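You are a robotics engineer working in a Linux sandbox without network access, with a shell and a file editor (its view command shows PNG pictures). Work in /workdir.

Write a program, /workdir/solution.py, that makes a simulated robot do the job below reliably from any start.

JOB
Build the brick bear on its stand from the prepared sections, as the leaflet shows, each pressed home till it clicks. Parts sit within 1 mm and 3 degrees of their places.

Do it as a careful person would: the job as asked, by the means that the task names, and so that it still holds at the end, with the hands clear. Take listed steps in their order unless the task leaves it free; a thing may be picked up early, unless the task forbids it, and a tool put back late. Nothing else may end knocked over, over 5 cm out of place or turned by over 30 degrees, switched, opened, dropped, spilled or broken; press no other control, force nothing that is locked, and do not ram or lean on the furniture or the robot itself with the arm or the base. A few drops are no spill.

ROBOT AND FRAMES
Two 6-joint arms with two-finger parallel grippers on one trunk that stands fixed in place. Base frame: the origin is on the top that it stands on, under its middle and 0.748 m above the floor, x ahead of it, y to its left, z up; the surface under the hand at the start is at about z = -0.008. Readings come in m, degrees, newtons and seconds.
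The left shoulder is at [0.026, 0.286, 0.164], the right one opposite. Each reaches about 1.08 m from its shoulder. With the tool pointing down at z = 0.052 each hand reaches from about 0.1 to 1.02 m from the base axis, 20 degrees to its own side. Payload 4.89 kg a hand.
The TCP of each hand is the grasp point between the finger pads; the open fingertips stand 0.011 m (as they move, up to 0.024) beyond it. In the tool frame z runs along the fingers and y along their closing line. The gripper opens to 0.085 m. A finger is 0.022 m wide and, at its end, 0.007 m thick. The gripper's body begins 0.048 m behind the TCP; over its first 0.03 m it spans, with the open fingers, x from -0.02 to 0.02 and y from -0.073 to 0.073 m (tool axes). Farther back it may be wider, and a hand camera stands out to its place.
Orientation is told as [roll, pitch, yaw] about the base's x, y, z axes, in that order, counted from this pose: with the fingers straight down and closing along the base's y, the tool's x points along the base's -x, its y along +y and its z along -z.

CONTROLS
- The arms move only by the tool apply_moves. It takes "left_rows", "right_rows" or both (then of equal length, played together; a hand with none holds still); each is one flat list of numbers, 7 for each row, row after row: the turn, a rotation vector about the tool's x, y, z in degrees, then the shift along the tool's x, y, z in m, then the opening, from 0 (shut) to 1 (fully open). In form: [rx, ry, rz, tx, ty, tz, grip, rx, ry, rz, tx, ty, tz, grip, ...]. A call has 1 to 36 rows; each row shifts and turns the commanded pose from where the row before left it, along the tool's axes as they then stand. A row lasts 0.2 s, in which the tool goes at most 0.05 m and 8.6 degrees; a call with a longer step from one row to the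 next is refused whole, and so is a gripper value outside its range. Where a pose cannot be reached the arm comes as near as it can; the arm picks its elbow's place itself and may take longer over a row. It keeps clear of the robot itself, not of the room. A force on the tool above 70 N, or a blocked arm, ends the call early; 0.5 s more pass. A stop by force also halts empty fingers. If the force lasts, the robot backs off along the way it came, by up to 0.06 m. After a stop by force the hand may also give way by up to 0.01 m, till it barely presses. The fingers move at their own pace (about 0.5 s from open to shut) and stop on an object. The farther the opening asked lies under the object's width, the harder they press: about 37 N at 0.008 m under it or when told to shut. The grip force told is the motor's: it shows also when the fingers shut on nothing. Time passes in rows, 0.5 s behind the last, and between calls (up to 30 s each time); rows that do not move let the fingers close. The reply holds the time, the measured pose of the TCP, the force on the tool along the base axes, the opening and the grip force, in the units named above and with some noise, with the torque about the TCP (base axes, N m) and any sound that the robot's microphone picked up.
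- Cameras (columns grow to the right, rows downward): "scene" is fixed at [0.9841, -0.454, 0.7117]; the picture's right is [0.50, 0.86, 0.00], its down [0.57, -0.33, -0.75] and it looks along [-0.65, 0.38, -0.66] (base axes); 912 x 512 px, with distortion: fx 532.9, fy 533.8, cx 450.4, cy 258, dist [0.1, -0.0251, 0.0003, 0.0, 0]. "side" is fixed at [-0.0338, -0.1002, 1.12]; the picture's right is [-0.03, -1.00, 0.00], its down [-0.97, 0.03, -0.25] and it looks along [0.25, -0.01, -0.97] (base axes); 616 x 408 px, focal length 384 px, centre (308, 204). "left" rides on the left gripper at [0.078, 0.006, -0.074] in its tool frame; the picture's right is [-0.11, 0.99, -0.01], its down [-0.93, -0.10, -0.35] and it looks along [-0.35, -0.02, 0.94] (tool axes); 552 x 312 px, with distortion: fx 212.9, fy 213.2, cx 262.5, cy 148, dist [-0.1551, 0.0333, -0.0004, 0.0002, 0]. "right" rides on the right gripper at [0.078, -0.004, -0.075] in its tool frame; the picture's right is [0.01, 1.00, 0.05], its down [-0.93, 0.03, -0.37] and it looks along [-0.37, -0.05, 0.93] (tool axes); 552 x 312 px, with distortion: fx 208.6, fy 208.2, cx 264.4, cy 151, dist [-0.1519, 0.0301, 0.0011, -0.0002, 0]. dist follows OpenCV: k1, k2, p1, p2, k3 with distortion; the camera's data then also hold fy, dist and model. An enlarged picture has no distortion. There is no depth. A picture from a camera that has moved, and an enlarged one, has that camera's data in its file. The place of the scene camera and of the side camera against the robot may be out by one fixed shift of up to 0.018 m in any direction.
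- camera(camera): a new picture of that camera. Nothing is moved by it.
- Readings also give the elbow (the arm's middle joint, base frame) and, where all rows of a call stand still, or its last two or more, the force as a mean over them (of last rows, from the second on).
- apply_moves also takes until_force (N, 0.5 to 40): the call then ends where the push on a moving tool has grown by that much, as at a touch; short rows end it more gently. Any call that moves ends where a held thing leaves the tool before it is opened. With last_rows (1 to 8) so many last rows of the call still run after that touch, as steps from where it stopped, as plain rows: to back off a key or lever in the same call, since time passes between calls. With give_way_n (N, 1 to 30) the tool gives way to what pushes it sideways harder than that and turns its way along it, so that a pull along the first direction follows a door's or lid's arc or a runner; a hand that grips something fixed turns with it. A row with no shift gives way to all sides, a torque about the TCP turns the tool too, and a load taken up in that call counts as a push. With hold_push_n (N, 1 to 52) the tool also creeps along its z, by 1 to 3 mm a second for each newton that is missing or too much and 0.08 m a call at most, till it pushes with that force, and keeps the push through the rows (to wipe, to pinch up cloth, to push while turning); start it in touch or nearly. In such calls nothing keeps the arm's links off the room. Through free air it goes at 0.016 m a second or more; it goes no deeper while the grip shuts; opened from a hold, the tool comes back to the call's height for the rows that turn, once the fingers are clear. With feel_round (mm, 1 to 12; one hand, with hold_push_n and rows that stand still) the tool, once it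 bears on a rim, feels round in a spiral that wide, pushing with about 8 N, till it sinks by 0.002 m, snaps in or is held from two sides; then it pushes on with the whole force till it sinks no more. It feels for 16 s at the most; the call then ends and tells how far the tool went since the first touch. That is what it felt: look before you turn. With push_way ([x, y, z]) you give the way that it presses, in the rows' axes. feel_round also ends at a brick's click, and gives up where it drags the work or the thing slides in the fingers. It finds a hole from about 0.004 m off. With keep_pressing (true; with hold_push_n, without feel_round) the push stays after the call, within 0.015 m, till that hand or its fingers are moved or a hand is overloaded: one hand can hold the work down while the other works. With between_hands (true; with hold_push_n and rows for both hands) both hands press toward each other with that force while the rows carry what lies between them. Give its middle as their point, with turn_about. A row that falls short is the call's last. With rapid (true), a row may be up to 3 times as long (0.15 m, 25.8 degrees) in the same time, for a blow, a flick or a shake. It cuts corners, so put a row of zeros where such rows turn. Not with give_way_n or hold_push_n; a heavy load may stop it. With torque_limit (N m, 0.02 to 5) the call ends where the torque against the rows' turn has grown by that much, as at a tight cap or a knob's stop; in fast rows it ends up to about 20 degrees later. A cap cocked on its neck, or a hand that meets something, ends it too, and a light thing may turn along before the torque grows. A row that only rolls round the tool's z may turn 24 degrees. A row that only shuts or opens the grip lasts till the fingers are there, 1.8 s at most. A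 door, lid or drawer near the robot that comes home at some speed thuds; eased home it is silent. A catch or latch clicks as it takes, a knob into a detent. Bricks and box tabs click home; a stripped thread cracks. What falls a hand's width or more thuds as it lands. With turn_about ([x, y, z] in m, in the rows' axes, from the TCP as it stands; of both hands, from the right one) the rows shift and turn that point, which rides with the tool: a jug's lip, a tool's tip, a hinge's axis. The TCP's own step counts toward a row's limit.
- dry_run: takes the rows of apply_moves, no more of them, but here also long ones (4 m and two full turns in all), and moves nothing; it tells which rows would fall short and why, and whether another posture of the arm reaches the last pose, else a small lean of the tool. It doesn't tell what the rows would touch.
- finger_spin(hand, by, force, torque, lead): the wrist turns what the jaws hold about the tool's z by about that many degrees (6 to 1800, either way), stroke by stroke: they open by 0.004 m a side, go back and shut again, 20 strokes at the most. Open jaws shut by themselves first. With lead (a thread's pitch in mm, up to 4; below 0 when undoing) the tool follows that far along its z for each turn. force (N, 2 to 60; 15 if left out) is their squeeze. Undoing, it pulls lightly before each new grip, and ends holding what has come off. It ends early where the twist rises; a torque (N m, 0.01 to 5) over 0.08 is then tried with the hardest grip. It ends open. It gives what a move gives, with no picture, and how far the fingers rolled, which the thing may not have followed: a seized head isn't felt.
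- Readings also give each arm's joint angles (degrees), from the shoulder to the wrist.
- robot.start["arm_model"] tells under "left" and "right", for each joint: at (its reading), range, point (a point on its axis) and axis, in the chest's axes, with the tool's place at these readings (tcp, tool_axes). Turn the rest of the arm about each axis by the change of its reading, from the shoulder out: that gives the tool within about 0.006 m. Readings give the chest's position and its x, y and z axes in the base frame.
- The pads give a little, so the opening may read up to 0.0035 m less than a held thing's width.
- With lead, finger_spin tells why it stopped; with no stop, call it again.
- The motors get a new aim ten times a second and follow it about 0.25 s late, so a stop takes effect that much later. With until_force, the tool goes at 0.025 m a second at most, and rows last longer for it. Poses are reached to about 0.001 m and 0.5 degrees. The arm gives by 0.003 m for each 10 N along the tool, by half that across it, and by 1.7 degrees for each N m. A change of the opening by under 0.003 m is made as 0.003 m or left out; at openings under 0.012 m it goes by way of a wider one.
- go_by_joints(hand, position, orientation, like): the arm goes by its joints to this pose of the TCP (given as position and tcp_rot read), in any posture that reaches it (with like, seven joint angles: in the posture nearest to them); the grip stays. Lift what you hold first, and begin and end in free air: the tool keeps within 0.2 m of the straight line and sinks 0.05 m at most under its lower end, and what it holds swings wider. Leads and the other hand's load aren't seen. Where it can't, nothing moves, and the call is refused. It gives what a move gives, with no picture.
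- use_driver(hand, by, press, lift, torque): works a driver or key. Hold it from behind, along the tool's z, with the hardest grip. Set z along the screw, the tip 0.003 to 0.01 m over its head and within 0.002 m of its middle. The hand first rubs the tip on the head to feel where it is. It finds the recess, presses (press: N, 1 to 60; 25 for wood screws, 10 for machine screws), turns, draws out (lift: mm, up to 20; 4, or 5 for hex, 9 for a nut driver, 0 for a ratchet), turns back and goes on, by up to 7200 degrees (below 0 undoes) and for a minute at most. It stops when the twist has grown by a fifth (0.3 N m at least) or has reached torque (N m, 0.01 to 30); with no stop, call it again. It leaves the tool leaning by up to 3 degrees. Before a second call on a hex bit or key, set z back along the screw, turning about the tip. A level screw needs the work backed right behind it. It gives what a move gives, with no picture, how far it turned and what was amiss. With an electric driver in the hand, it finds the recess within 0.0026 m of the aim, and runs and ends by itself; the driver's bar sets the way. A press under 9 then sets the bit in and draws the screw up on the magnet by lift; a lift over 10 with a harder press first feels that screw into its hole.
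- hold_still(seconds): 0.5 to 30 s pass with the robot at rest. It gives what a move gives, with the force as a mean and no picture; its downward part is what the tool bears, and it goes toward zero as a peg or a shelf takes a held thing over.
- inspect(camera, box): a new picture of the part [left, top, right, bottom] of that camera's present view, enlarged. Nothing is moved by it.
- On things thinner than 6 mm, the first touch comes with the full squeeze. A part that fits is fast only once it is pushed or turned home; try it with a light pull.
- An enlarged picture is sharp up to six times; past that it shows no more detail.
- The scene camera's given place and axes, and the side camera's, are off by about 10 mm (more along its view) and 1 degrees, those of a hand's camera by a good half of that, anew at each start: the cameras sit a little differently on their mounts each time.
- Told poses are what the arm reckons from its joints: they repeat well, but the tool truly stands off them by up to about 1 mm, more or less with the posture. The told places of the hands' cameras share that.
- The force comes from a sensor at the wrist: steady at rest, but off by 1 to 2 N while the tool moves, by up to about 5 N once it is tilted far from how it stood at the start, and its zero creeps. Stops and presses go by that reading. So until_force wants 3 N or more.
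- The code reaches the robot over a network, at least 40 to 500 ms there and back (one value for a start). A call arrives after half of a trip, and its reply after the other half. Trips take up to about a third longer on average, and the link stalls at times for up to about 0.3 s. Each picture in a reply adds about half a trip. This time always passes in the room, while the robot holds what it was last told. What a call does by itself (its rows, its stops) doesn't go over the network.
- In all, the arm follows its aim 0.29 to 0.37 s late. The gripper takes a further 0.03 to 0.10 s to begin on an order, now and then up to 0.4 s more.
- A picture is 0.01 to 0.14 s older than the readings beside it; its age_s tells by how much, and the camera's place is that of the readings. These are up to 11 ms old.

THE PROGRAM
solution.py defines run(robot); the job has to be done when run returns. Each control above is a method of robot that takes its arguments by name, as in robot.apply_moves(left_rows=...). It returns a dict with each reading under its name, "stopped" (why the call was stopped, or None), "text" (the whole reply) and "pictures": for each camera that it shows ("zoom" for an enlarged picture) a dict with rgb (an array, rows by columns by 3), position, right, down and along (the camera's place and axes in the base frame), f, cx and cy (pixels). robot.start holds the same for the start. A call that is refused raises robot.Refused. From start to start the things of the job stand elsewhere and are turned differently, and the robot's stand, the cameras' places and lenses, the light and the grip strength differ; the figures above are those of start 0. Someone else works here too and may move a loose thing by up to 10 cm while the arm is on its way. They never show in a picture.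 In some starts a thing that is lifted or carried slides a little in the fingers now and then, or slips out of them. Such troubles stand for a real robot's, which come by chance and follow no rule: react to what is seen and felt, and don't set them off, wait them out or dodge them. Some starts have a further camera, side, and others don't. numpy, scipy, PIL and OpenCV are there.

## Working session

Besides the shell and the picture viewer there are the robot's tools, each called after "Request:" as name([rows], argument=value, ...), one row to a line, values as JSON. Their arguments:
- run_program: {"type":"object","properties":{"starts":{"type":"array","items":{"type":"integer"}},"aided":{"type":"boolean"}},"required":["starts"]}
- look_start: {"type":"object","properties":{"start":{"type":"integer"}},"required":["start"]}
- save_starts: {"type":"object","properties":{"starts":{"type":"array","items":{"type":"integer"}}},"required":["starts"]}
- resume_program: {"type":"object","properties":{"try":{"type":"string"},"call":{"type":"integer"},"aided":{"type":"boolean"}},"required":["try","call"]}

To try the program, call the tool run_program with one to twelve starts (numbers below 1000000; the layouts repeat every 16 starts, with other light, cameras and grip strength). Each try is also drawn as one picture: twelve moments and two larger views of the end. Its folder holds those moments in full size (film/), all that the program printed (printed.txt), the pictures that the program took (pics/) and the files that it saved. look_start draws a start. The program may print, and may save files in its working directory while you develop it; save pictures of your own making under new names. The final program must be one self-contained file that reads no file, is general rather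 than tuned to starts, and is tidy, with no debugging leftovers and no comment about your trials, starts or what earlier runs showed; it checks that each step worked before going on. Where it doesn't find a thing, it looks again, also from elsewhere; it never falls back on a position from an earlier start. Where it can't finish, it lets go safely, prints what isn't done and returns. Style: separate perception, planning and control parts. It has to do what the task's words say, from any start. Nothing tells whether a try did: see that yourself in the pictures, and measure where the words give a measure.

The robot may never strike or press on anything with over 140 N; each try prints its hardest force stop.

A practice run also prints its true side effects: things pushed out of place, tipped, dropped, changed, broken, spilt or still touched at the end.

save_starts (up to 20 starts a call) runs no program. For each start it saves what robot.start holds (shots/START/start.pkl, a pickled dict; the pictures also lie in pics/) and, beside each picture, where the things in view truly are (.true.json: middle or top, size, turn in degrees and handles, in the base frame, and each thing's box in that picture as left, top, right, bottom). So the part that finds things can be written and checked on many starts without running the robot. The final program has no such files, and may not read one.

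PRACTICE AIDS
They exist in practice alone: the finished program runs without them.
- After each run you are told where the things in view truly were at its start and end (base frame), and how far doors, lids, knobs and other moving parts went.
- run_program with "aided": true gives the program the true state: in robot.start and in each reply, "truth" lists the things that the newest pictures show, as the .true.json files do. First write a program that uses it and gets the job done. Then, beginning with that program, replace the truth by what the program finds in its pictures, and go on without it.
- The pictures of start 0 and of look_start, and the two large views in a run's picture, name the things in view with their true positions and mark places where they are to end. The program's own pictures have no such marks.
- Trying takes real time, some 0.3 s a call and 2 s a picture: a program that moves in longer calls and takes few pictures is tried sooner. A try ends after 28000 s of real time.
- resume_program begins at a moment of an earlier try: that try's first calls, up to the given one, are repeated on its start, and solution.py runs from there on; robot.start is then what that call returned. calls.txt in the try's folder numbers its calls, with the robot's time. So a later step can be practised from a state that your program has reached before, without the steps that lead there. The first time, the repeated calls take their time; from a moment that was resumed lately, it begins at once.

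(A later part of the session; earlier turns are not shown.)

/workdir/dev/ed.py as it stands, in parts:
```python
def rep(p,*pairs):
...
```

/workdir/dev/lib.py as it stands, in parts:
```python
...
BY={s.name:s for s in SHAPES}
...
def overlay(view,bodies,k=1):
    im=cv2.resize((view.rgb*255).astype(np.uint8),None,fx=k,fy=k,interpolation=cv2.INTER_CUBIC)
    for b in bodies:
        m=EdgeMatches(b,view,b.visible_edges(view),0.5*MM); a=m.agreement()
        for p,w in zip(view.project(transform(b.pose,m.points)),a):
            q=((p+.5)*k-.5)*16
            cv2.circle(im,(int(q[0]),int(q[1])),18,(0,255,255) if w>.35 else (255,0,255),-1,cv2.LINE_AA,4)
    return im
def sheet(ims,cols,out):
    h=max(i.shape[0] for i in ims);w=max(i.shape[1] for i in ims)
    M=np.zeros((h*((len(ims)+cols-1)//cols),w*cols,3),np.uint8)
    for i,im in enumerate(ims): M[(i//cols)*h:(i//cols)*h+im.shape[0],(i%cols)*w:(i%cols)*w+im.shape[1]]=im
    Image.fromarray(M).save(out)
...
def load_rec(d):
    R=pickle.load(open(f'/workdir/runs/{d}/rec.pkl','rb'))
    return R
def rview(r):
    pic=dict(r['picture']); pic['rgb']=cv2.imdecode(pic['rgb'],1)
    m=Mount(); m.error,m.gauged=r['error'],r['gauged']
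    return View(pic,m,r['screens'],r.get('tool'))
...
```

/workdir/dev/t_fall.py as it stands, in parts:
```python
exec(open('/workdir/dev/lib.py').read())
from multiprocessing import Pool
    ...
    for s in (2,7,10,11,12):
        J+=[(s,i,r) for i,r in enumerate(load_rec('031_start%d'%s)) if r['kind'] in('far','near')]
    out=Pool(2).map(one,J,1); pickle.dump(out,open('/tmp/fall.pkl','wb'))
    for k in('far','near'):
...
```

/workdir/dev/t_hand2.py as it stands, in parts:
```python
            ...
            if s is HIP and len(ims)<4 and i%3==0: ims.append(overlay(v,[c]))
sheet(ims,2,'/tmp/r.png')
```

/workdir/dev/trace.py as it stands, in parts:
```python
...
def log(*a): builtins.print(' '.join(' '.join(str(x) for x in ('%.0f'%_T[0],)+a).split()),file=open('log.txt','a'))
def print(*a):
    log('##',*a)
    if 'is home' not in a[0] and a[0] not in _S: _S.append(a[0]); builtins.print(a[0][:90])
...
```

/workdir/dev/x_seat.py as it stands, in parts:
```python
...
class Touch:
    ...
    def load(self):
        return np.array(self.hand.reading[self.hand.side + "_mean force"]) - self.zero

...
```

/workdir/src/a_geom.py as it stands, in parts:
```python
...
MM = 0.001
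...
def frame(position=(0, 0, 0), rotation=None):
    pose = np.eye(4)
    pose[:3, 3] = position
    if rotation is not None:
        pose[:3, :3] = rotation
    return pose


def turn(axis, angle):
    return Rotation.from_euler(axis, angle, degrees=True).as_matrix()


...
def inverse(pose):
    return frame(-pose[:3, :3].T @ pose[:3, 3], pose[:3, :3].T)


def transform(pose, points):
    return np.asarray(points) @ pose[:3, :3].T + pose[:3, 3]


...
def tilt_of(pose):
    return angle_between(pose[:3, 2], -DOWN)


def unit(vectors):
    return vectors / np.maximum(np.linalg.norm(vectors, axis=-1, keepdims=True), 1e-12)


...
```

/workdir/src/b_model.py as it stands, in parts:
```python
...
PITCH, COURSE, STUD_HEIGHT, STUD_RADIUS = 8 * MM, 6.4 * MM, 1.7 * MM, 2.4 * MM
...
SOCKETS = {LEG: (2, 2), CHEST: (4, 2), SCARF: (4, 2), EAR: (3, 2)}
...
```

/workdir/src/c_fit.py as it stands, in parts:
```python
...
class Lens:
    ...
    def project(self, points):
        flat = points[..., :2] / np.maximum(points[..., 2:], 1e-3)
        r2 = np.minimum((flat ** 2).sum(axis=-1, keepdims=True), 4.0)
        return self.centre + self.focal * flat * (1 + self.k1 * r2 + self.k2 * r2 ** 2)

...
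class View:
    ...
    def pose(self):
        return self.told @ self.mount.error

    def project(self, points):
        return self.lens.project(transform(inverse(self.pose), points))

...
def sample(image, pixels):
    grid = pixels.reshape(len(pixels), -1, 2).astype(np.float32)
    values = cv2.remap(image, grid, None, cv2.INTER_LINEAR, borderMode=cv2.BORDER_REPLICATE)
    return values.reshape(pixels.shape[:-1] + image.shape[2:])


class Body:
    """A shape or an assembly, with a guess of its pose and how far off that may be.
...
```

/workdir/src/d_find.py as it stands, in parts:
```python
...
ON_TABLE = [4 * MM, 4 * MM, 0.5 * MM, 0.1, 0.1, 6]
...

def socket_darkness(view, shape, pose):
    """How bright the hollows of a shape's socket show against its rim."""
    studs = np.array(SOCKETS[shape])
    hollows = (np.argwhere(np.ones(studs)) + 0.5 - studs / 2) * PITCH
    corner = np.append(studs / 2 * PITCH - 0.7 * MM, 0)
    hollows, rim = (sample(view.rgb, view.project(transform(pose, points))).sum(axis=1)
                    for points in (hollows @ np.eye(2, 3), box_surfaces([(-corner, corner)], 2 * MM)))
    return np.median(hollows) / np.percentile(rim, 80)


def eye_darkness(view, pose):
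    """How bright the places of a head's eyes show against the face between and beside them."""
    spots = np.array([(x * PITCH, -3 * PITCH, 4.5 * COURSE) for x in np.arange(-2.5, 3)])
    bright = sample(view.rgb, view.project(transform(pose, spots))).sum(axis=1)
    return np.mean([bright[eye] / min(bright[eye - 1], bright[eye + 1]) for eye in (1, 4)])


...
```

```bash
cd /workdir && cat src/g_hand.py; cat dev/lib.py
```

```text
# ======================================================================================
# Control: one hand
# ======================================================================================

MAX_ROWS = 36
STIFFNESS = 2.8 / MM


class Setback(Exception):
    """A step did not go as planned; it may be tried again."""


class Microphone:
    """Counts the joints that have clicked shut since the last finished step, less those that have popped open."""
    clicks, pops = 0, 0

    def listen(self, reading):
        heard = reading.get("heard") or ""
        self.clicks += heard.count("click") - heard.count("pop")
        self.pops += heard.count("pop")


def zoom_box(lens, camera, points, margin):
    """The part of a camera's picture that holds the points with a margin round them."""
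    seen = transform(inverse(camera), points)
    pixels, border = lens.project(seen), margin * lens.focal[0] / max(seen[:, 2].mean(), 0.05)
    low, high = pixels.min(axis=0) - border, pixels.max(axis=0) + border
    half = lens.size / 2 * np.clip(((high - low) / lens.size).max(), 1 / 6, 0.98)
    middle = np.clip((low + high) / 2, half + 0.01, lens.size - half - 0.01)
    return [float(value) for value in (*(middle - half), *(middle + half))]


class FixedCamera:
    def __init__(self, robot, name):
        self.robot, self.name, self.mount = robot, name, Mount()
        self.first = View(robot.start["pictures"][name], self.mount)

    def look(self, points=None, margin=8 * MM):
        if points is None:
            return View(self.robot.camera(camera=self.name)["pictures"][self.name], self.mount)
        box = zoom_box(self.first.lens, self.first.pose, points, margin)
        return View(self.robot.inspect(camera=self.name, box=box)["pictures"]["zoom"], self.mount)


class Hand:
    """An arm with its gripper and camera. The load's pose is kept in the tool's axes."""

    def __init__(self, robot, side, scene, microphone):
        self.robot, self.side, self.reading, self.microphone = robot, side, robot.start, microphone
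        self.linkage, self.mount = Linkage(robot.start, side), Mount()
        self.plan = Planner(self, scene)
        self.aim, self.opening, self.load = self.pose, FULL_OPENING, None
        self.trail, self.parked, self.level = [], False, None
        picture = robot.start["pictures"][side]
        self.lens, self.bracket = Lens(picture), inverse(self.pose) @ told_pose(picture)

    @property
    def pose(self):
        rotation = turn("xyz", self.reading[self.side + "_tcp_rot"]) @ np.diag([-1.0, 1.0, -1.0])
        return frame(self.reading[self.side + "_position"], rotation)

    @property
    def width(self):
        return self.reading[self.side + "_gripper_width"]

    @property
    def force(self):
        return np.array(self.reading.get(self.side + "_mean force", self.reading[self.side + "_ft_force"]))

    def rows(self, poses):
        rows = []
        for before, after in zip([self.aim] + poses, poses):
            change = inverse(before) @ after
            rows += [*to_rotvec(change[:3, :3]), *change[:3, 3], np.clip(self.opening / FULL_OPENING, 0, 1)]
        return {self.side + "_rows": [float(value) for value in rows]}

    def reaches(self, route, then):
        stride = len(route) // (MAX_ROWS - len(then)) + 1
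        try:
            reply = self.robot.dry_run(**self.rows(route[::-stride][::-1] + then))
        except self.robot.Refused:
            return False
        return "every row is in reach" in reply["text"]

    def send(self, poses, **options):
        """Plays one call, and tells why it stopped early."""
        self.reading = self.robot.apply_moves(**self.rows(poses), **options)
        self.microphone.listen(self.reading)
        self.aim, self.parked = self.pose if self.reading["stopped"] else poses[-1], False
        return self.reading["stopped"]

    def follow(self, poses, rest=3):
        """Goes through free air, comes to rest, and draws the aim toward where the tool truly is."""
        self.trail, poses = [self.aim] + poses, poses + poses[-1:] * rest
        for first in range(0, len(poses), MAX_ROWS):
            if stopped := self.send(poses[first:first + MAX_ROWS]):
                raise Setback(f"the {self.side} arm was stopped: {stopped}")
        distance, angle = gap(self.aim, self.pose)
        share = 1.0 if distance > 1.3 * MM or angle > 0.7 else 0.25
        miss = inverse(self.aim) @ self.pose
        self.aim = self.aim @ frame(share * miss[:3, 3], from_rotvec(share * to_rotvec(miss[:3, :3])))
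        if distance > 0.015 or angle > 5:
            raise Setback(f"the {self.side} arm fell short")

    def move(self, pose, pace=0.04, rest=2):
        self.follow(self.linkage.way(self.aim, pose, pace), rest)

    def feel_to(self, pose, pace, force):
        """Goes toward a pose and tells whether something was touched on the way."""
        poses = self.linkage.way(self.aim, pose, pace) + [pose]
        return any(self.send(poses[first:first + MAX_ROWS], until_force=force)
                   for first in range(0, len(poses), MAX_ROWS))

    def set_opening(self, opening):
        self.opening = min(opening, FULL_OPENING)
        self.send([self.aim] * 3)

    def release(self):
        self.set_opening(self.width + 8 * MM)
        self.load = None

    def look(self, points=None, margin=8 * MM):
        """The camera's whole view, or an enlarged one that holds the points."""
        if points is None:
            picture = self.robot.camera(camera=self.side)["pictures"][self.side]
        else:
            box = zoom_box(self.lens, self.pose @ self.bracket @ self.mount.error, points, margin)
            picture = self.robot.inspect(camera=self.side, box=box)["pictures"]["zoom"]
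        tool = told_pose(picture) @ inverse(self.bracket)
        screens = [(grown(finger_boxes(self.width), 0.5 * MM if self.mount.gauged else 6 * MM), tool)]
        if self.load:
            screens.append((grown(self.load.shape.boxes, 1.5 * MM), tool @ self.load.pose))
        return View(picture, self.mount, screens, tool)

    def check_load(self):
        """Looks how the load sits in the fingers now, and tells whether it has stayed where it was."""
        load, self.load = self.load, None
        view = self.look(transform(self.pose, load.corners), 6 * MM)
        self.load = Thing(load.shape, fit_in_hand(view, load.shape, load.pose))
        distance, angle = gap(load.pose, self.load.pose)
        return distance < 1.8 * MM and angle < 2.5


class Touch:
    """Works a hand down toward a target pose in small steps, by the force at its wrist."""

    def __init__(self, hand, target):
        self.hand, self.target, self.zero = hand, target, np.zeros(3)

    @property
    def offset(self):
        return self.hand.pose[:3, 3] - self.target[:3, 3]

    @property
    def force(self):
        return self.hand.force - self.zero

    @property
    def give(self):
        """The level shift that takes most of the sideways force off the tool."""
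        return 0.7 * self.force * (1, 1, 0) / STIFFNESS * (np.linalg.norm(self.force) > 1.5)

    @property
    def clicked(self):
        return self.hand.microphone.clicks > 0

    def go(self, aim):
        if stopped := self.hand.send([aim] * 4):
            raise Setback(f"the {self.hand.side} arm was stopped: {stopped}")

    def hover(self, pose):
        """Goes to a pose just above the work, takes out the arm's miss and zeroes the force."""
        hand = self.hand
        self.go(hand.aim)
        self.zero = hand.force
        hand.move(pose, 0.01)
        miss = to_rotvec(pose[:3, :3] @ hand.pose[:3, :3].T)
        self.go(frame(hand.aim[:3, 3] + pose[:3, 3] - hand.pose[:3, 3], from_rotvec(miss / 2) @ hand.aim[:3, :3]))
        self.go(hand.aim)
        if self.force[2] > 2.5:
            raise Setback("something was felt too early")
        self.zero = hand.force

    def push(self, depth):
        """One step down, giving way to what pushes sideways."""
        self.go(shifted(self.hand.aim, self.give + depth * DOWN))

    def bear(self):
        """Comes to rest on the work with a light push."""
        if self.force[2] > 4.4:
            self.push(-MM)
        while self.force[2] < 1.7:
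            if self.offset[2] < -5 * MM or self.hand.pose[2, 3] - self.hand.aim[2, 3] > 8 * MM:
                raise Setback("nothing was felt under the hand")
            self.push(2 * MM if 5 * MM < self.offset[2] < 16 * MM else MM)

    def press(self, enough):
        """Presses up to a force that is asked for anew at each step, and eases off again."""
        start, top = self.hand.aim, self.offset[2]
        for _ in range(16):
            lack = enough() - self.force[2]
            if lack < 0:
                break
            self.push(2 * MM if lack > 3 else MM)
        self.go(raised(start, self.offset[2] - top))

    def back_off(self, height):
        """Rises to a height above the target without dragging on what stands beside the load."""
        self.push(0)
        for _ in range(int((height - self.offset[2]) / (2 * MM)) + 2):
            self.push(-2 * MM)

    def slides(self, axes, telling_axes):
        """Drags the load to and fro along the axes, farther each time, and yields whether it was held back."""
        along, centres = axes.T @ axes, []
        direction = unit(along @ -self.offset)
        for slide in range(24):
            aim = self.hand.aim[:3, 3]
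            centres.append(aim - self.offset + self.force / STIFFNESS)
            radius = (1.0 + 0.1 * self.force[2] + 0.08 * slide / len(axes)) * MM
            way = along @ (np.mean(centres, axis=0) + radius * direction - aim)
            count = int(np.linalg.norm(way) / MM) + 1
            for _ in range(count):
                self.go(shifted(self.hand.aim, way / count + self.give - along @ self.give))
                held = np.linalg.norm(telling_axes @ self.force) > 0.6 * self.force[2] + 0.5 or self.force[2] < 0.6
                if held:
                    break
            self.bear()
            yield held
            direction = turn("z", 137 if len(axes) > 1 else 180) @ direction

    def find_gap(self, axes):
        """Slides the load off what it has come down on, and tells whether it then went down beside it."""
        return self.offset[2] < 4.5 * MM or any(self.offset[2] < 4.5 * MM for _ in self.slides(axes, axes))

    def find_studs(self, strength, axes, telling_axes):
        """Slides the load under a light push, and tries by pressing whether it sinks onto its studs.

        A load that is held back and yet stays up may have caught only some of them, so it is twisted a little.
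        """
        level, twists = self.offset[2], itertools.cycle(np.diff([0, 0, 0.6, -0.6, 0, 1.2, -1.2, 0]))
        for tries, held in enumerate(itertools.chain([False], self.slides(axes, telling_axes))):
            hard, top = strength * min(1 + 0.08 * tries, 1.5), self.offset[2]
            self.press(lambda: 0 if self.clicked or self.offset[2] < top - 1.4 * MM
                       else hard if held or self.offset[2] < level - 0.25 * MM else 7.5)
            if self.clicked or self.offset[2] < min(level - 0.9 * MM, top - 0.6 * MM, 1.1 * MM):
                return True
            if held:
                self.go(turned(self.hand.aim, next(twists)))
        return False
import glob,pickle,sys,time,os
import numpy as np
from PIL import Image
np.set_printoptions(precision=2,suppress=True,linewidth=200)
for _f in sorted(glob.glob('/workdir/src/*.py')):
    exec(compile(open(_f).read(),_f,'exec'),globals())
SHAPES = [STAND, BOOT, LEG, HIP, CHEST, SCARF, ARM, HEAD, EAR, HAT]
BY={s.name:s for s in SHAPES}
def tshape(t):
    n=t['name'].replace('brick bear ','').replace('weighted ',''); return BY.get(n)
def tpose(t,flip=0):
    s=tshape(t); R=turn('z',t['yaw']+flip); p=np.array(t['centre'])-R@s.middle; p[2]=t['foot_top_z'][0]
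    return frame(p,R)
def tposes(TT):
    out=[];na=0
    for t in TT:
        s=tshape(t)
        if s is None: continue
        out.append((s,tpose(t,180 if (s is ARM and na==0) else 0),t)); na+=s is ARM
    return out
def overlay(view,bodies,k=1):
    im=cv2.resize((view.rgb*255).astype(np.uint8),None,fx=k,fy=k,interpolation=cv2.INTER_CUBIC)
    for b in bodies:
        m=EdgeMatches(b,view,b.visible_edges(view),0.5*MM); a=m.agreement()
        for p,w in zip(view.project(transform(b.pose,m.points)),a):
            q=((p+.5)*k-.5)*16
            cv2.circle(im,(int(q[0]),int(q[1])),18,(0,255,255) if w>.35 else (255,0,255),-1,cv2.LINE_AA,4)
    return im
def sheet(ims,cols,out):
    h=max(i.shape[0] for i in ims);w=max(i.shape[1] for i in ims)
    M=np.zeros((h*((len(ims)+cols-1)//cols),w*cols,3),np.uint8)
    for i,im in enumerate(ims): M[(i//cols)*h:(i//cols)*h+im.shape[0],(i%cols)*w:(i%cols)*w+im.shape[1]]=im
    Image.fromarray(M).save(out)
def pv(T): return np.concatenate([T[:3,3]*1000,to_rotvec(T[:3,:3])])
def load_rec(d):
    R=pickle.load(open(f'/workdir/runs/{d}/rec.pkl','rb'))
    return R
def rview(r):
    pic=dict(r['picture']); pic['rgb']=cv2.imdecode(pic['rgb'],1)
    m=Mount(); m.error,m.gauged=r['error'],r['gauged']
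    return View(pic,m,r['screens'],r.get('tool'))
def rshapes(r): return [bear_after(r['done']) if n=='bear' else BY[n] for n in r['shapes']]
def pw(T): return np.round(T[:3,3]*1000,1).tolist(),round(float(yaw_of(T)),1),round(float(tilt_of(T)),1)
def rshow(r):
    v=rview(r); b=[]
    if r['kind']=='id' and r['result']:
        n,pose=r['result'][:2]; b=[Body(bear_after(r['done']) if n=='bear' else BY[n],pose,ON_TABLE,[v])]
    if r['kind']=='hand': b=[Body(BY[r['shape']],v.tool@r['result'],ON_TABLE,[v])]
    return overlay(v,b)
class FakeRobot:
    class Refused(Exception): pass
    def __init__(s,n): s.start=pickle.load(open(f'/workdir/shots/{n%16}/start.pkl','rb'))
    def dry_run(s,**k): return dict(text='every row is in reach')
def load_snap(d,pat='*',i=-1):
    f=sorted(glob.glob(f'/workdir/runs/{d}/snap_{pat}.pkl'),key=lambda f:int(f.split('_')[-1][:-4]))[i]; S=pickle.load(open(f,'rb'))
    b=Builder(FakeRobot(int(d.split('start')[1]))); sc=b.scene; sc.level=S['level']; b.crew.done=S['done']
    sc.parts=[Thing(BY[n],p) for n,p in S['parts']]; sc.bear=Thing(bear_after(S['done']),S['bear'])
    if S['leaflet']: sc.leaflet=Thing(Leaflet(S['leaflet'][0][0,1,0]*2),S['leaflet'][1])
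    for h,x in zip(b.crew.hands,S['hands']):
        for k in('aim','opening','parked','level'): setattr(h,k,x[k])
        h.mount.error,h.mount.gauged=x['error'],True
    return b
def why(h,pose,opening=FULL_OPENING,without=()):
    L=h.linkage.balls(pose)
    if L is None: return 'reach/roll %.0f'%h.linkage.roll(pose)
    P=transform(pose,hand_points(opening))@np.eye(3,4); out=[]
    for t in h.plan.scene.things():
        if t in without: continue
        for nm,B in(('link',L),('hand',P)):
            d=box_distance(transform(inverse(t.pose),B[:,:3])[:,None],t.shape.boxes[:,0],t.shape.boxes[:,1]).min(axis=1)-B[:,3]
            if d.min()<0.008: out.append((getattr(t.shape,'name',type(t.shape).__name__),nm,int(d.argmin()//9) if nm=='link' else np.round(hand_points(opening)[d.argmin()]*1000).tolist(),round(float(d.min()*1000))))
    return out
def truth_builder(n):
    import json
    T={}
    for f in glob.glob(f'/workdir/shots/{n}/pics/*.true.json'):
        J=json.load(open(f)); J=J if isinstance(J,list) else J.get('things',J)
        for t in J: T[(t['name'],tuple(t['centre']))]=t
    b=Builder(FakeRobot(n)); sc=b.scene
    for s,p,t in tposes(list(T.values())):
        if s is STAND: sc.bear=Thing(bear_after(0),p); sc.level=p[2,3]
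        else: sc.parts.append(Thing(s,p))
    t=[t for t in T.values() if 'leaflet' in t['name']][0]; w,d,h=t['size']
    sc.leaflet=Thing(Leaflet(w),frame((*t['centre'][:2],t['foot_top_z'][0]),turn('z',t['yaw']+90))@frame((-d/2,0,0)))
    for h in b.crew.hands: h.aim=h.linkage.pose(h.linkage.around_base(0.3,135*h.linkage.outward,PARK_HEIGHT),0); h.parked=True
    return b
def pview(d,n,error):
    import json
    J=json.load(open(f'/workdir/runs/{d}/pics/{n}_zoom.json')); J['rgb']=np.array(Image.open(f'/workdir/runs/{d}/pics/{n}_zoom.png').convert('RGB'))
    m=Mount(); m.error,m.gauged=error,True
    return View(J,m)
```

```bash
cd /workdir && cat > dev/t_fall_show.py <<'EOF'
exec(open('/workdir/dev/lib.py').read())
out={(x[0],x[1]):x for x in pickle.load(open('/tmp/fall.pkl','rb'))}
ims=[]
for a in sys.argv[2:]:
    s,I=a.split(':'); R=load_rec('031_start'+s)
    for i in map(int,I.split(',')):
        r=R[i]; v=rview(r); x=out[(int(s),i)]
        im=overlay(v,[Body(BY[r['shape']],x[7],ON_TABLE,[v])] if x[5] else [])
        im=cv2.resize(im,(460,260)); cv2.putText(im,f"{s}:{i} {r['shape']} {x[4]}",(5,18),0,0.55,(255,255,0),1); ims.append(im)
sheet(ims,int(sys.argv[1]),'/tmp/r.png')
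EOF
ls -la /tmp/fall.pkl && python3 dev/t_fall_show.py 4 2:3,5 7:1,5,32 12:52,37,28,34 11:7,10,28,50 10:7; cat dev/x_fall.py
```

```text
-rw-r--r-- 1 agent agent 44965 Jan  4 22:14 /tmp/fall.pkl

def _work(b):
    crew,scene=b.crew,b.scene
    rng=np.random.default_rng(int(abs(b.robot.start['left_position'][0])*1e4))
    b.persist(crew.survey)
    for hand in crew.busy_first(): b.persist(crew.gauge,hand)
    for step in STEPS[:int(rng.choice([0,1,3,3,5]))]: b.persist(b.build,step)
    del _REC[:]
    def rec(kind,view,shape,t):
        _REC.append(dict(kind=kind,truth=t,level=scene.level,bear=scene.bear.pose,parts=[(p.shape.name,p.pose,p in todo) for p in scene.parts],picture=view.picture,error=view.mount.error,gauged=True,screens=view.screens,shape=shape.name,done=crew.done,result=None))
    todo=list(scene.parts); rng.shuffle(todo)
    for part in list(todo):
        try:
            for hand in sorted(crew.hands,key=lambda h:h.linkage.stretch(part.middle)+0.2*h.parked):
                crew.use(hand); grasps=grasps_from_above(*SEAT_GRASPS[part.shape])
                if choice:=hand.plan.pick([part],grasps): break
            else: continue
            b.pick_up(hand,grasps,*choice); shape=part.shape
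            share=rng.choice([0.1,0.3,0.5,0.75,0.85])
            p=hand.aim[:3,3]*(1-share)+scene.bear.middle*share; p[2]=max(hand.aim[2,3]+0.01,scene.bear.corners[:,2].max()+0.06)
            lean=rng.choice([0,30,-30,50])
            crew.go(hand,turned(frame(p,hand.aim[:3,:3]),lean,'y'))
            hand.look(); before=[t['centre'] for t in _TR[0] if t['name'].endswith('bear '+shape.name)]
            way=turn('z',rng.uniform(0,360))[:,0]
            hand.opening=hand.width+6*MM
            hand.send([shifted(hand.aim,way*d) for d in (-0.02,-0.03,0.0,0.03,0.04,0.04)]); hand.load=None; hand.opening=FULL_OPENING
            t=None
            for k,_ in zip(range(2),crew.around(p)):
                view=hand.look()
                new=[x for x in _TR[0] if x['name'].endswith('bear '+shape.name) and np.linalg.norm(x['centre']-p)<0.3
                     and all(np.linalg.norm(x['centre']-q)>0.012 for q in [o.middle for o in scene.loose(shape)]+[transform(scene.bear.pose@pl,s.middle) for s,pl in scene.bear.shape.members])]
                if not new: continue
                t=min(new,key=lambda x:np.linalg.norm(x['centre']-p)); c=np.array(t['centre'])
                rec('scan',view,shape,t); rec('far',hand.look(c[None],0.09),shape,t)
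            if t is None: continue
            log('FELL',shape.name,t['centre'],t.get('tilt'))
            thing=Thing(shape,frame(c,turn('z',t['yaw']))@frame(-shape.middle)); n=0
            for _ in range(8):
                pose=raised(turned(tool_down(c,rng.uniform(0,360)),rng.choice([0,0,18,-18,35,-35]),'y')@frame((0,0,-0.015)),HOVER)
                if n<2 and hand.plan.sees(pose,thing) and (route:=hand.plan.route(pose)):
                    hand.follow(route); n+=1; rec('near',hand.look(thing.corners,18*MM),shape,t)
            scene.parts.append(thing)
        except (Setback,b.robot.Refused) as e:
            log('##',e)
            try: b.let_go()
            except Setback: pass
        except ValueError as e: log('##',e)
    _REC[:]=[r for r in _REC if r['kind'] in('far','near') or r['kind']=='scan' and 'shape' in r]
Builder.work=_work
```

View /tmp/r.png

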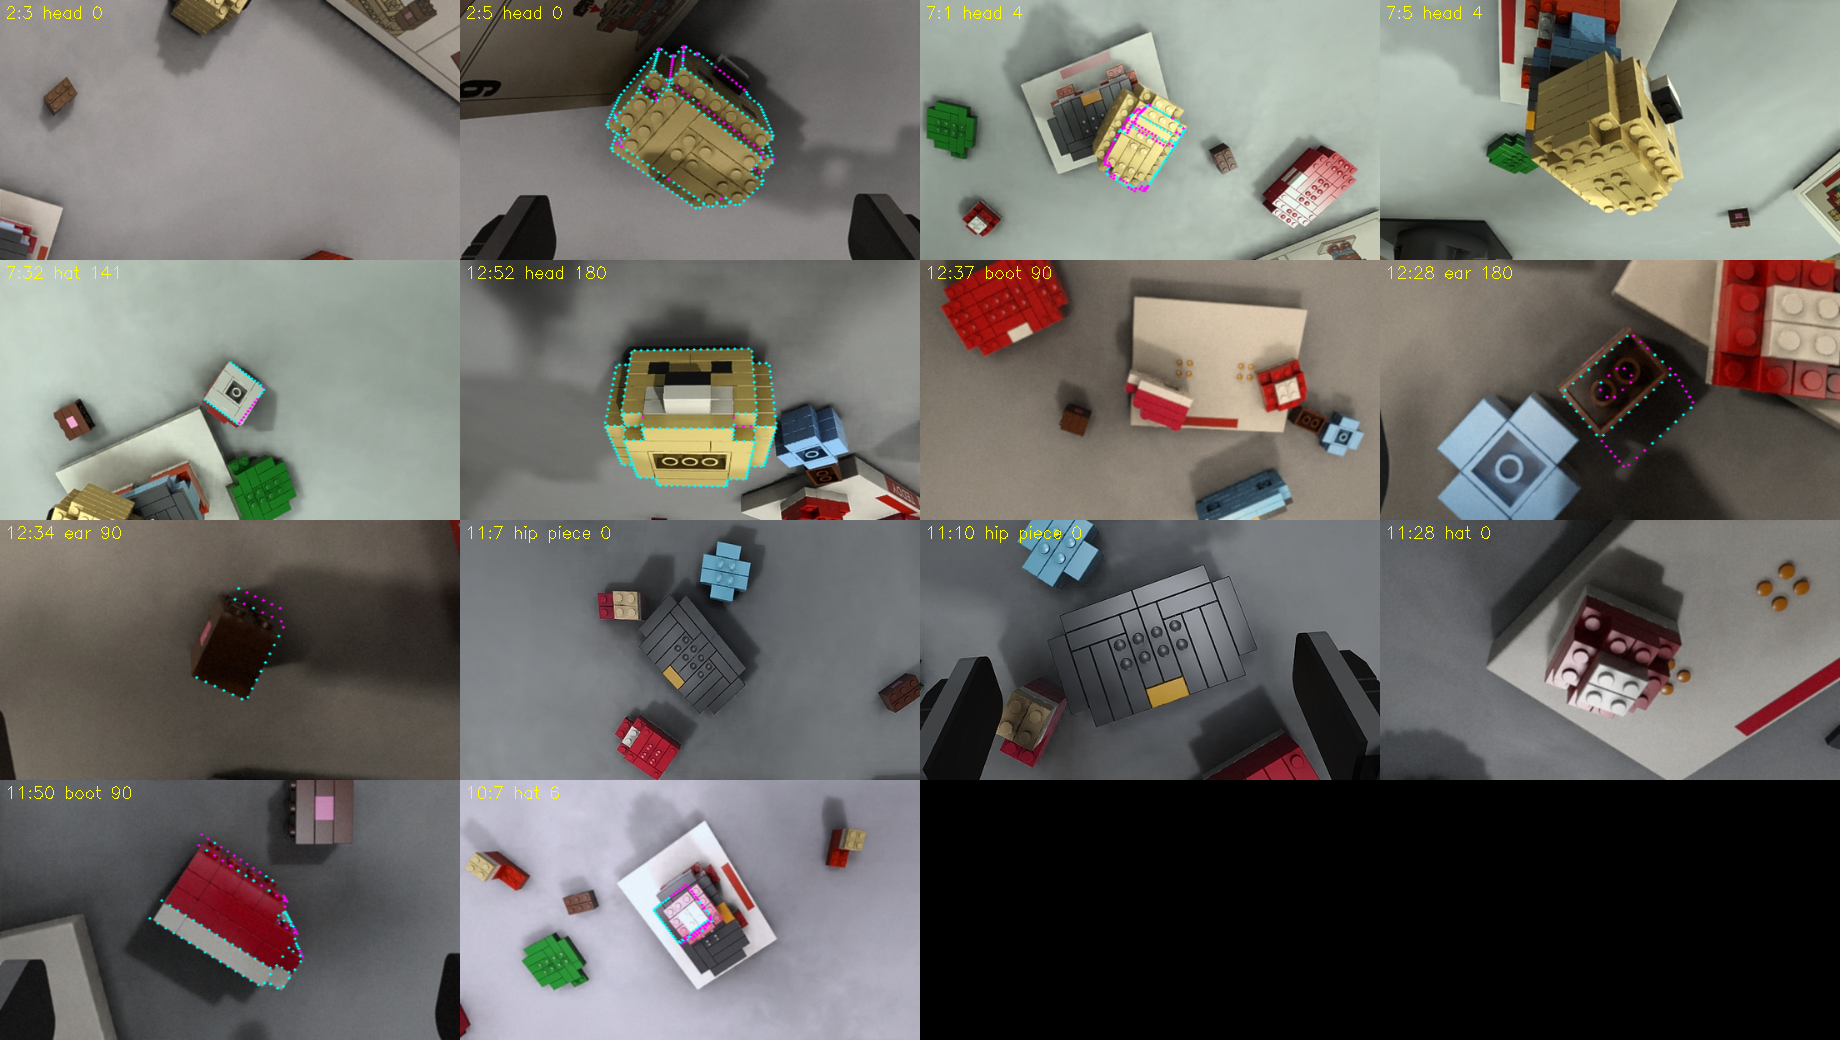

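```bash
cd /workdir && cat > dev/t_sock.py <<'EOF'
exec(open('/workdir/dev/lib.py').read())
def upended(shape,pose): return pose @ frame(shape.middle, turn("y", 180)) @ frame(-shape.middle)
out=pickle.load(open('/tmp/fall.pkl','rb')); RR={s:load_rec('031_start%d'%s) for s in (2,7,10,11,12)}
rows=[]
for x in out:
    sh=BY[x[3]]
    if sh not in SOCKETS or not x[5] or x[5][0]>8 or x[5][1]>10: continue
    r=RR[x[0]][x[1]]; v=rview(r); P=x[7]; t=x[4] or 0
    s=unit(transform(inverse(P),v.pose[:3,3])-sh.middle)
    Q=upended(sh,P) if s[2]>0 else P
    lab='side' if abs(t-90)<12 else 'SOCK' if abs(tilt_of(Q)-t)<12 else 'top'
    if abs(s[2])>0.3: rows.append((sh.name,lab,x[2],round(abs(s[2]),2),round(float(socket_darkness(v,sh,Q)),2),x[0],x[1]))
for d in glob.glob('runs/029_start*'):
    for i,r in enumerate(load_rec(d[5:])):
        if r['kind']=='id' and r['result'] and r['gauged'] and BY.get(r['result'][0]) in SOCKETS:
            sh=BY[r['result'][0]]; v=rview(r); P=r['result'][1]; s=unit(transform(inverse(P),v.pose[:3,3])-sh.middle)
            rows.append((sh.name,'top','029',round(abs(s[2]),2),round(float(socket_darkness(v,sh,upended(sh,P))),2),d[-2:],i))
for k,g in itertools.groupby(sorted(rows,key=lambda r:(r[:2],r[4])),key=lambda r:r[:2]):
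    g=list(g); print(k,len(g),' '.join('%.2f(%.1f%s)'%(r[4],r[3],r[2][0]) for r in (g if k[1]!='top' else g[:8]+g[-1:])))
EOF
python3 dev/t_sock.py; grep -h -B3 "left the\|leaves\|slipped" runs/02[5789]_*/log.txt | grep -a "PICK\|!" | cut -c1-130 | head -40
```

```text
('chest piece', 'top') 27 0.38(0.90) 0.52(0.80) 0.60(1.0n) 0.67(0.90) 0.84(1.00) 0.87(0.9n) 0.87(0.90) 0.87(0.90) 1.45(1.0f)
('ear', 'SOCK') 1 0.22(0.9n)
('ear', 'side') 4 0.10(0.3f) 0.17(0.6f) 0.37(0.4f) 0.80(0.3f)
('ear', 'top') 27 0.72(0.90) 0.77(0.90) 0.77(0.90) 0.84(0.90) 0.84(0.90) 0.86(0.90) 0.86(0.90) 0.89(0.90) 1.05(0.90)
('leg', 'SOCK') 4 0.36(0.9f) 0.38(0.9n) 0.42(1.0f) 0.71(1.0n)
('leg', 'side') 2 0.65(0.3n) 1.21(0.3f)
('leg', 'top') 33 0.72(0.90) 0.72(0.80) 0.78(0.90) 0.83(0.90) 0.83(0.90) 0.85(0.90) 0.87(0.90) 0.91(0.90) 1.12(0.9f)
('scarf', 'SOCK') 4 0.30(0.9n) 0.37(1.0n) 0.66(1.0f) 0.76(1.0f)
('scarf', 'top') 28 0.41(0.90) 0.74(0.90) 0.80(0.6n) 0.89(0.90) 0.90(0.9n) 0.91(0.8n) 0.93(0.90) 0.93(0.90) 1.85(0.80)
718 PICK right hip piece ([430.9, -40.9, -2.8], 79.6, 0.1) roll 49 w 0.048
739 ! right stopped in row 5 (right hand): the held thing left the tool; the commanded pose is now the measured one None [-1.1 0.8
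666 PICK left chest piece ([264.7, 53.0, -8.4], -159.7, 0.0) roll 62 lean 0 1
684 ! left row 8 the held thing left the t thud [ 0. 0.4 -0.6] [240.8, -55.3, 116.0]
373 ! right row 3 the force on the tool cha None [1. 0.6 1.1] [240.8, 125.7, 76.4]
379 ! right row 5 the held thing left the t None [0.8 0.1 1.4] [361.6, 185.1, 63.4]
1238 PICK left head ([471.8, 163.2, -9.1], -70.8, 0.1) roll -55 lean 0 2
1254 ! left row 7 the held thing left the t None [0.4 0.1 0.9] [365.9, 73.3, 134.1]
1519 PICK left ear ([340.4, 0.4, -8.8], -90.1, 0.0) roll -49 lean 0 1
1533 ! left row 5 the held thing left the t None [ 0.4 -0.2 0.3] [307.3, -36.9, 127.3]
958 PICK left head ([275.9, -59.9, -8.6], 90.0, 0.1) roll 141 lean 0 1
977 ! left row 21 the held thing left the t thud [ 0.4 0.3 -0.6] [250.1, 58.3, 235.6]
```

```bash
cd /workdir && cat > dev/t_sock.py <<'EOF'
exec(open('/workdir/dev/lib.py').read())
def upended(shape,pose): return pose @ frame(shape.middle, turn("y", 180)) @ frame(-shape.middle)
out=pickle.load(open('/workdir/dev/fall0.pkl','rb')); RR={s:load_rec('031_start%d'%s) for s in (2,7,10,11,12)}
rows=[]
def rect(v,sh,Q):
    g=np.dstack([*np.meshgrid(np.arange(-20,20,.25),np.arange(-12,12,.25)),np.zeros((96,160))])*MM
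    im=sample(v.rgb,v.project(transform(Q,g))); return (np.clip(im/np.percentile(im,99),0,1)*255).astype(np.uint8)
for x in out:
    sh=BY[x[3]]
    if sh not in SOCKETS or not x[5] or x[5][0]>8 or x[5][1]>10: continue
    r=RR[x[0]][x[1]]; v=rview(r); P=x[7]; t=x[4] or 0
    s=unit(transform(inverse(P),v.pose[:3,3])-sh.middle)
    Q=upended(sh,P) if s[2]>0 else P
    lab='side' if abs(t-90)<12 else 'SOCK' if abs(tilt_of(Q)-t)<12 else 'top'
    if abs(s[2])>0.3: rows.append((sh.name,lab,x[2],round(abs(s[2]),2),round(float(socket_darkness(v,sh,Q)),2),x[0],x[1],rect(v,sh,Q)))
for d in glob.glob('runs/029_start*'):
    for i,r in enumerate(load_rec(d[5:])):
        if r['kind']=='id' and r['result'] and r['gauged'] and BY.get(r['result'][0]) in SOCKETS:
            sh=BY[r['result'][0]]; v=rview(r); P=r['result'][1]; s=unit(transform(inverse(P),v.pose[:3,3])-sh.middle); Q=upended(sh,P)
            rows.append((sh.name,'top','029',round(abs(s[2]),2),round(float(socket_darkness(v,sh,Q)),2),d[-2:],i,rect(v,sh,Q)))
ims=[]
for k,g in itertools.groupby(sorted(rows,key=lambda r:(r[:2],r[4])),key=lambda r:r[:2]):
    g=list(g); print(k,len(g),' '.join('%.2f(%.1f%s)'%(r[4],r[3],r[2][0]) for r in (g if k[1]!='top' else g[:6]+g[-1:])))
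    for r in g[:4]:
        im=r[-1].copy(); cv2.putText(im,'%s %.2f'%(r[1],r[4]),(2,12),0,.4,(255,255,0)); ims.append(im)
sheet(ims,8,'/tmp/r.png')
EOF
cp /tmp/fall.pkl dev/fall0.pkl; python3 dev/t_sock.py >/dev/null
```

```text
(no output)
```

View /tmp/r.png

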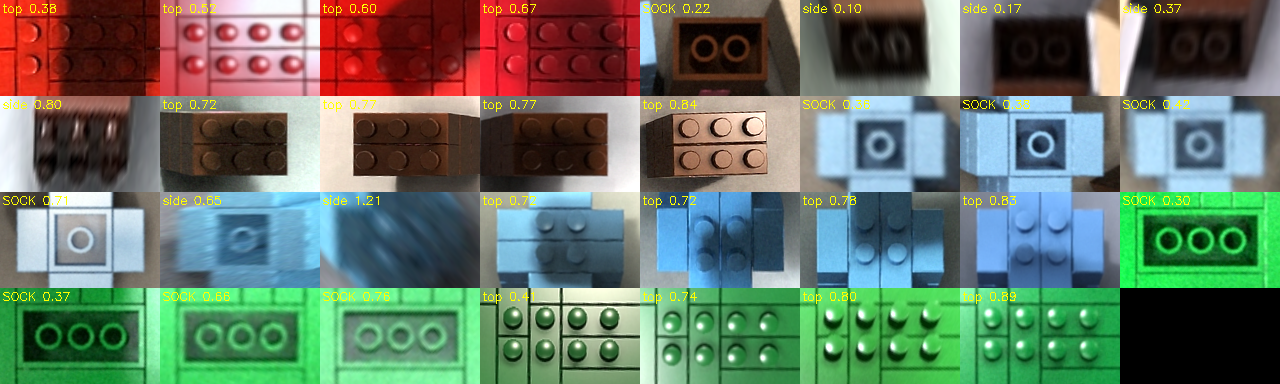

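```bash
cd /workdir && python3 - <<'EOF'
exec(open('/workdir/dev/ed.py').read())
rep('d_find.py',('def socket_darkness','def eye_darkness'),'''def socket_likeness(view, shape, pose):
    """How well a shape's underside shows the light rim and tubes of its socket, where a top would have no studs."""
    half = np.array(SOCKETS[shape]) * PITCH / 2
    points = np.mgrid[-half[0]:half[0]:0.4 * MM, -half[1]:half[1]:0.4 * MM].reshape(2, -1).T
    in_cell = (points + half) % PITCH - PITCH / 2
    inward = (half - np.abs(points)).min(axis=1)
    tubes = np.abs(np.linalg.norm(PITCH / 2 - np.abs(in_cell), axis=1) - 2.8 * MM) < 0.5 * MM
    light = (inward < 1.5 * MM) | tubes & (inward > PITCH / 2)
    keep = (np.linalg.norm(in_cell, axis=1) > STUD_RADIUS) & (inward > 0.3 * MM)
    bright = sample(view.rgb, view.project(transform(pose, points[keep] @ np.eye(2, 3)))).sum(axis=1)
    return np.corrcoef(light[keep], np.log(bright + 0.02))[0, 1]


''')
EOF
sed -i 's/socket_darkness/socket_likeness/g; s/g\[:6\]+g\[-1:\]/g[:1]+g[-5:]/' dev/t_sock.py; python3 dev/t_sock.py; cat dev/ed.py
```

```text
('chest piece', 'top') 27 -0.13(0.90) 0.08(0.90) 0.11(0.8f) 0.11(0.90) 0.12(0.90) 0.13(1.0n)
('ear', 'SOCK') 1 0.77(0.9n)
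('ear', 'side') 4 0.18(0.3f) 0.63(0.4f) 0.64(0.3f) 0.67(0.6f)
('ear', 'top') 27 0.02(0.90) 0.21(0.90) 0.22(0.80) 0.23(0.90) 0.24(0.90) 0.30(0.90)
('leg', 'SOCK') 4 0.73(0.9f) 0.74(1.0f) 0.77(0.9n) 0.81(1.0n)
('leg', 'side') 2 -0.01(0.3f) 0.65(0.3n)
('leg', 'top') 33 -0.05(0.90) 0.19(1.00) 0.20(0.80) 0.21(0.90) 0.21(0.90) 0.24(0.90)
('scarf', 'SOCK') 4 0.69(1.0f) 0.70(1.0f) 0.73(1.0n) 0.77(0.9n)
('scarf', 'top') 28 0.08(0.9n) 0.16(0.90) 0.16(0.90) 0.18(0.90) 0.19(0.8n) 0.26(0.90)
def rep(p,*pairs):
    p='/workdir/src/'+p; s=open(p).read()
    for a,b in zip(pairs[::2],pairs[1::2]):
        if isinstance(a,tuple):
            i=s.index(a[0]); j=s.index(a[1],i); s=s[:i]+b+s[j:]
        else:
            assert s.count(a)==1,(a,s.count(a)); s=s.replace(a,b)
    open(p,'w').write(s)
```

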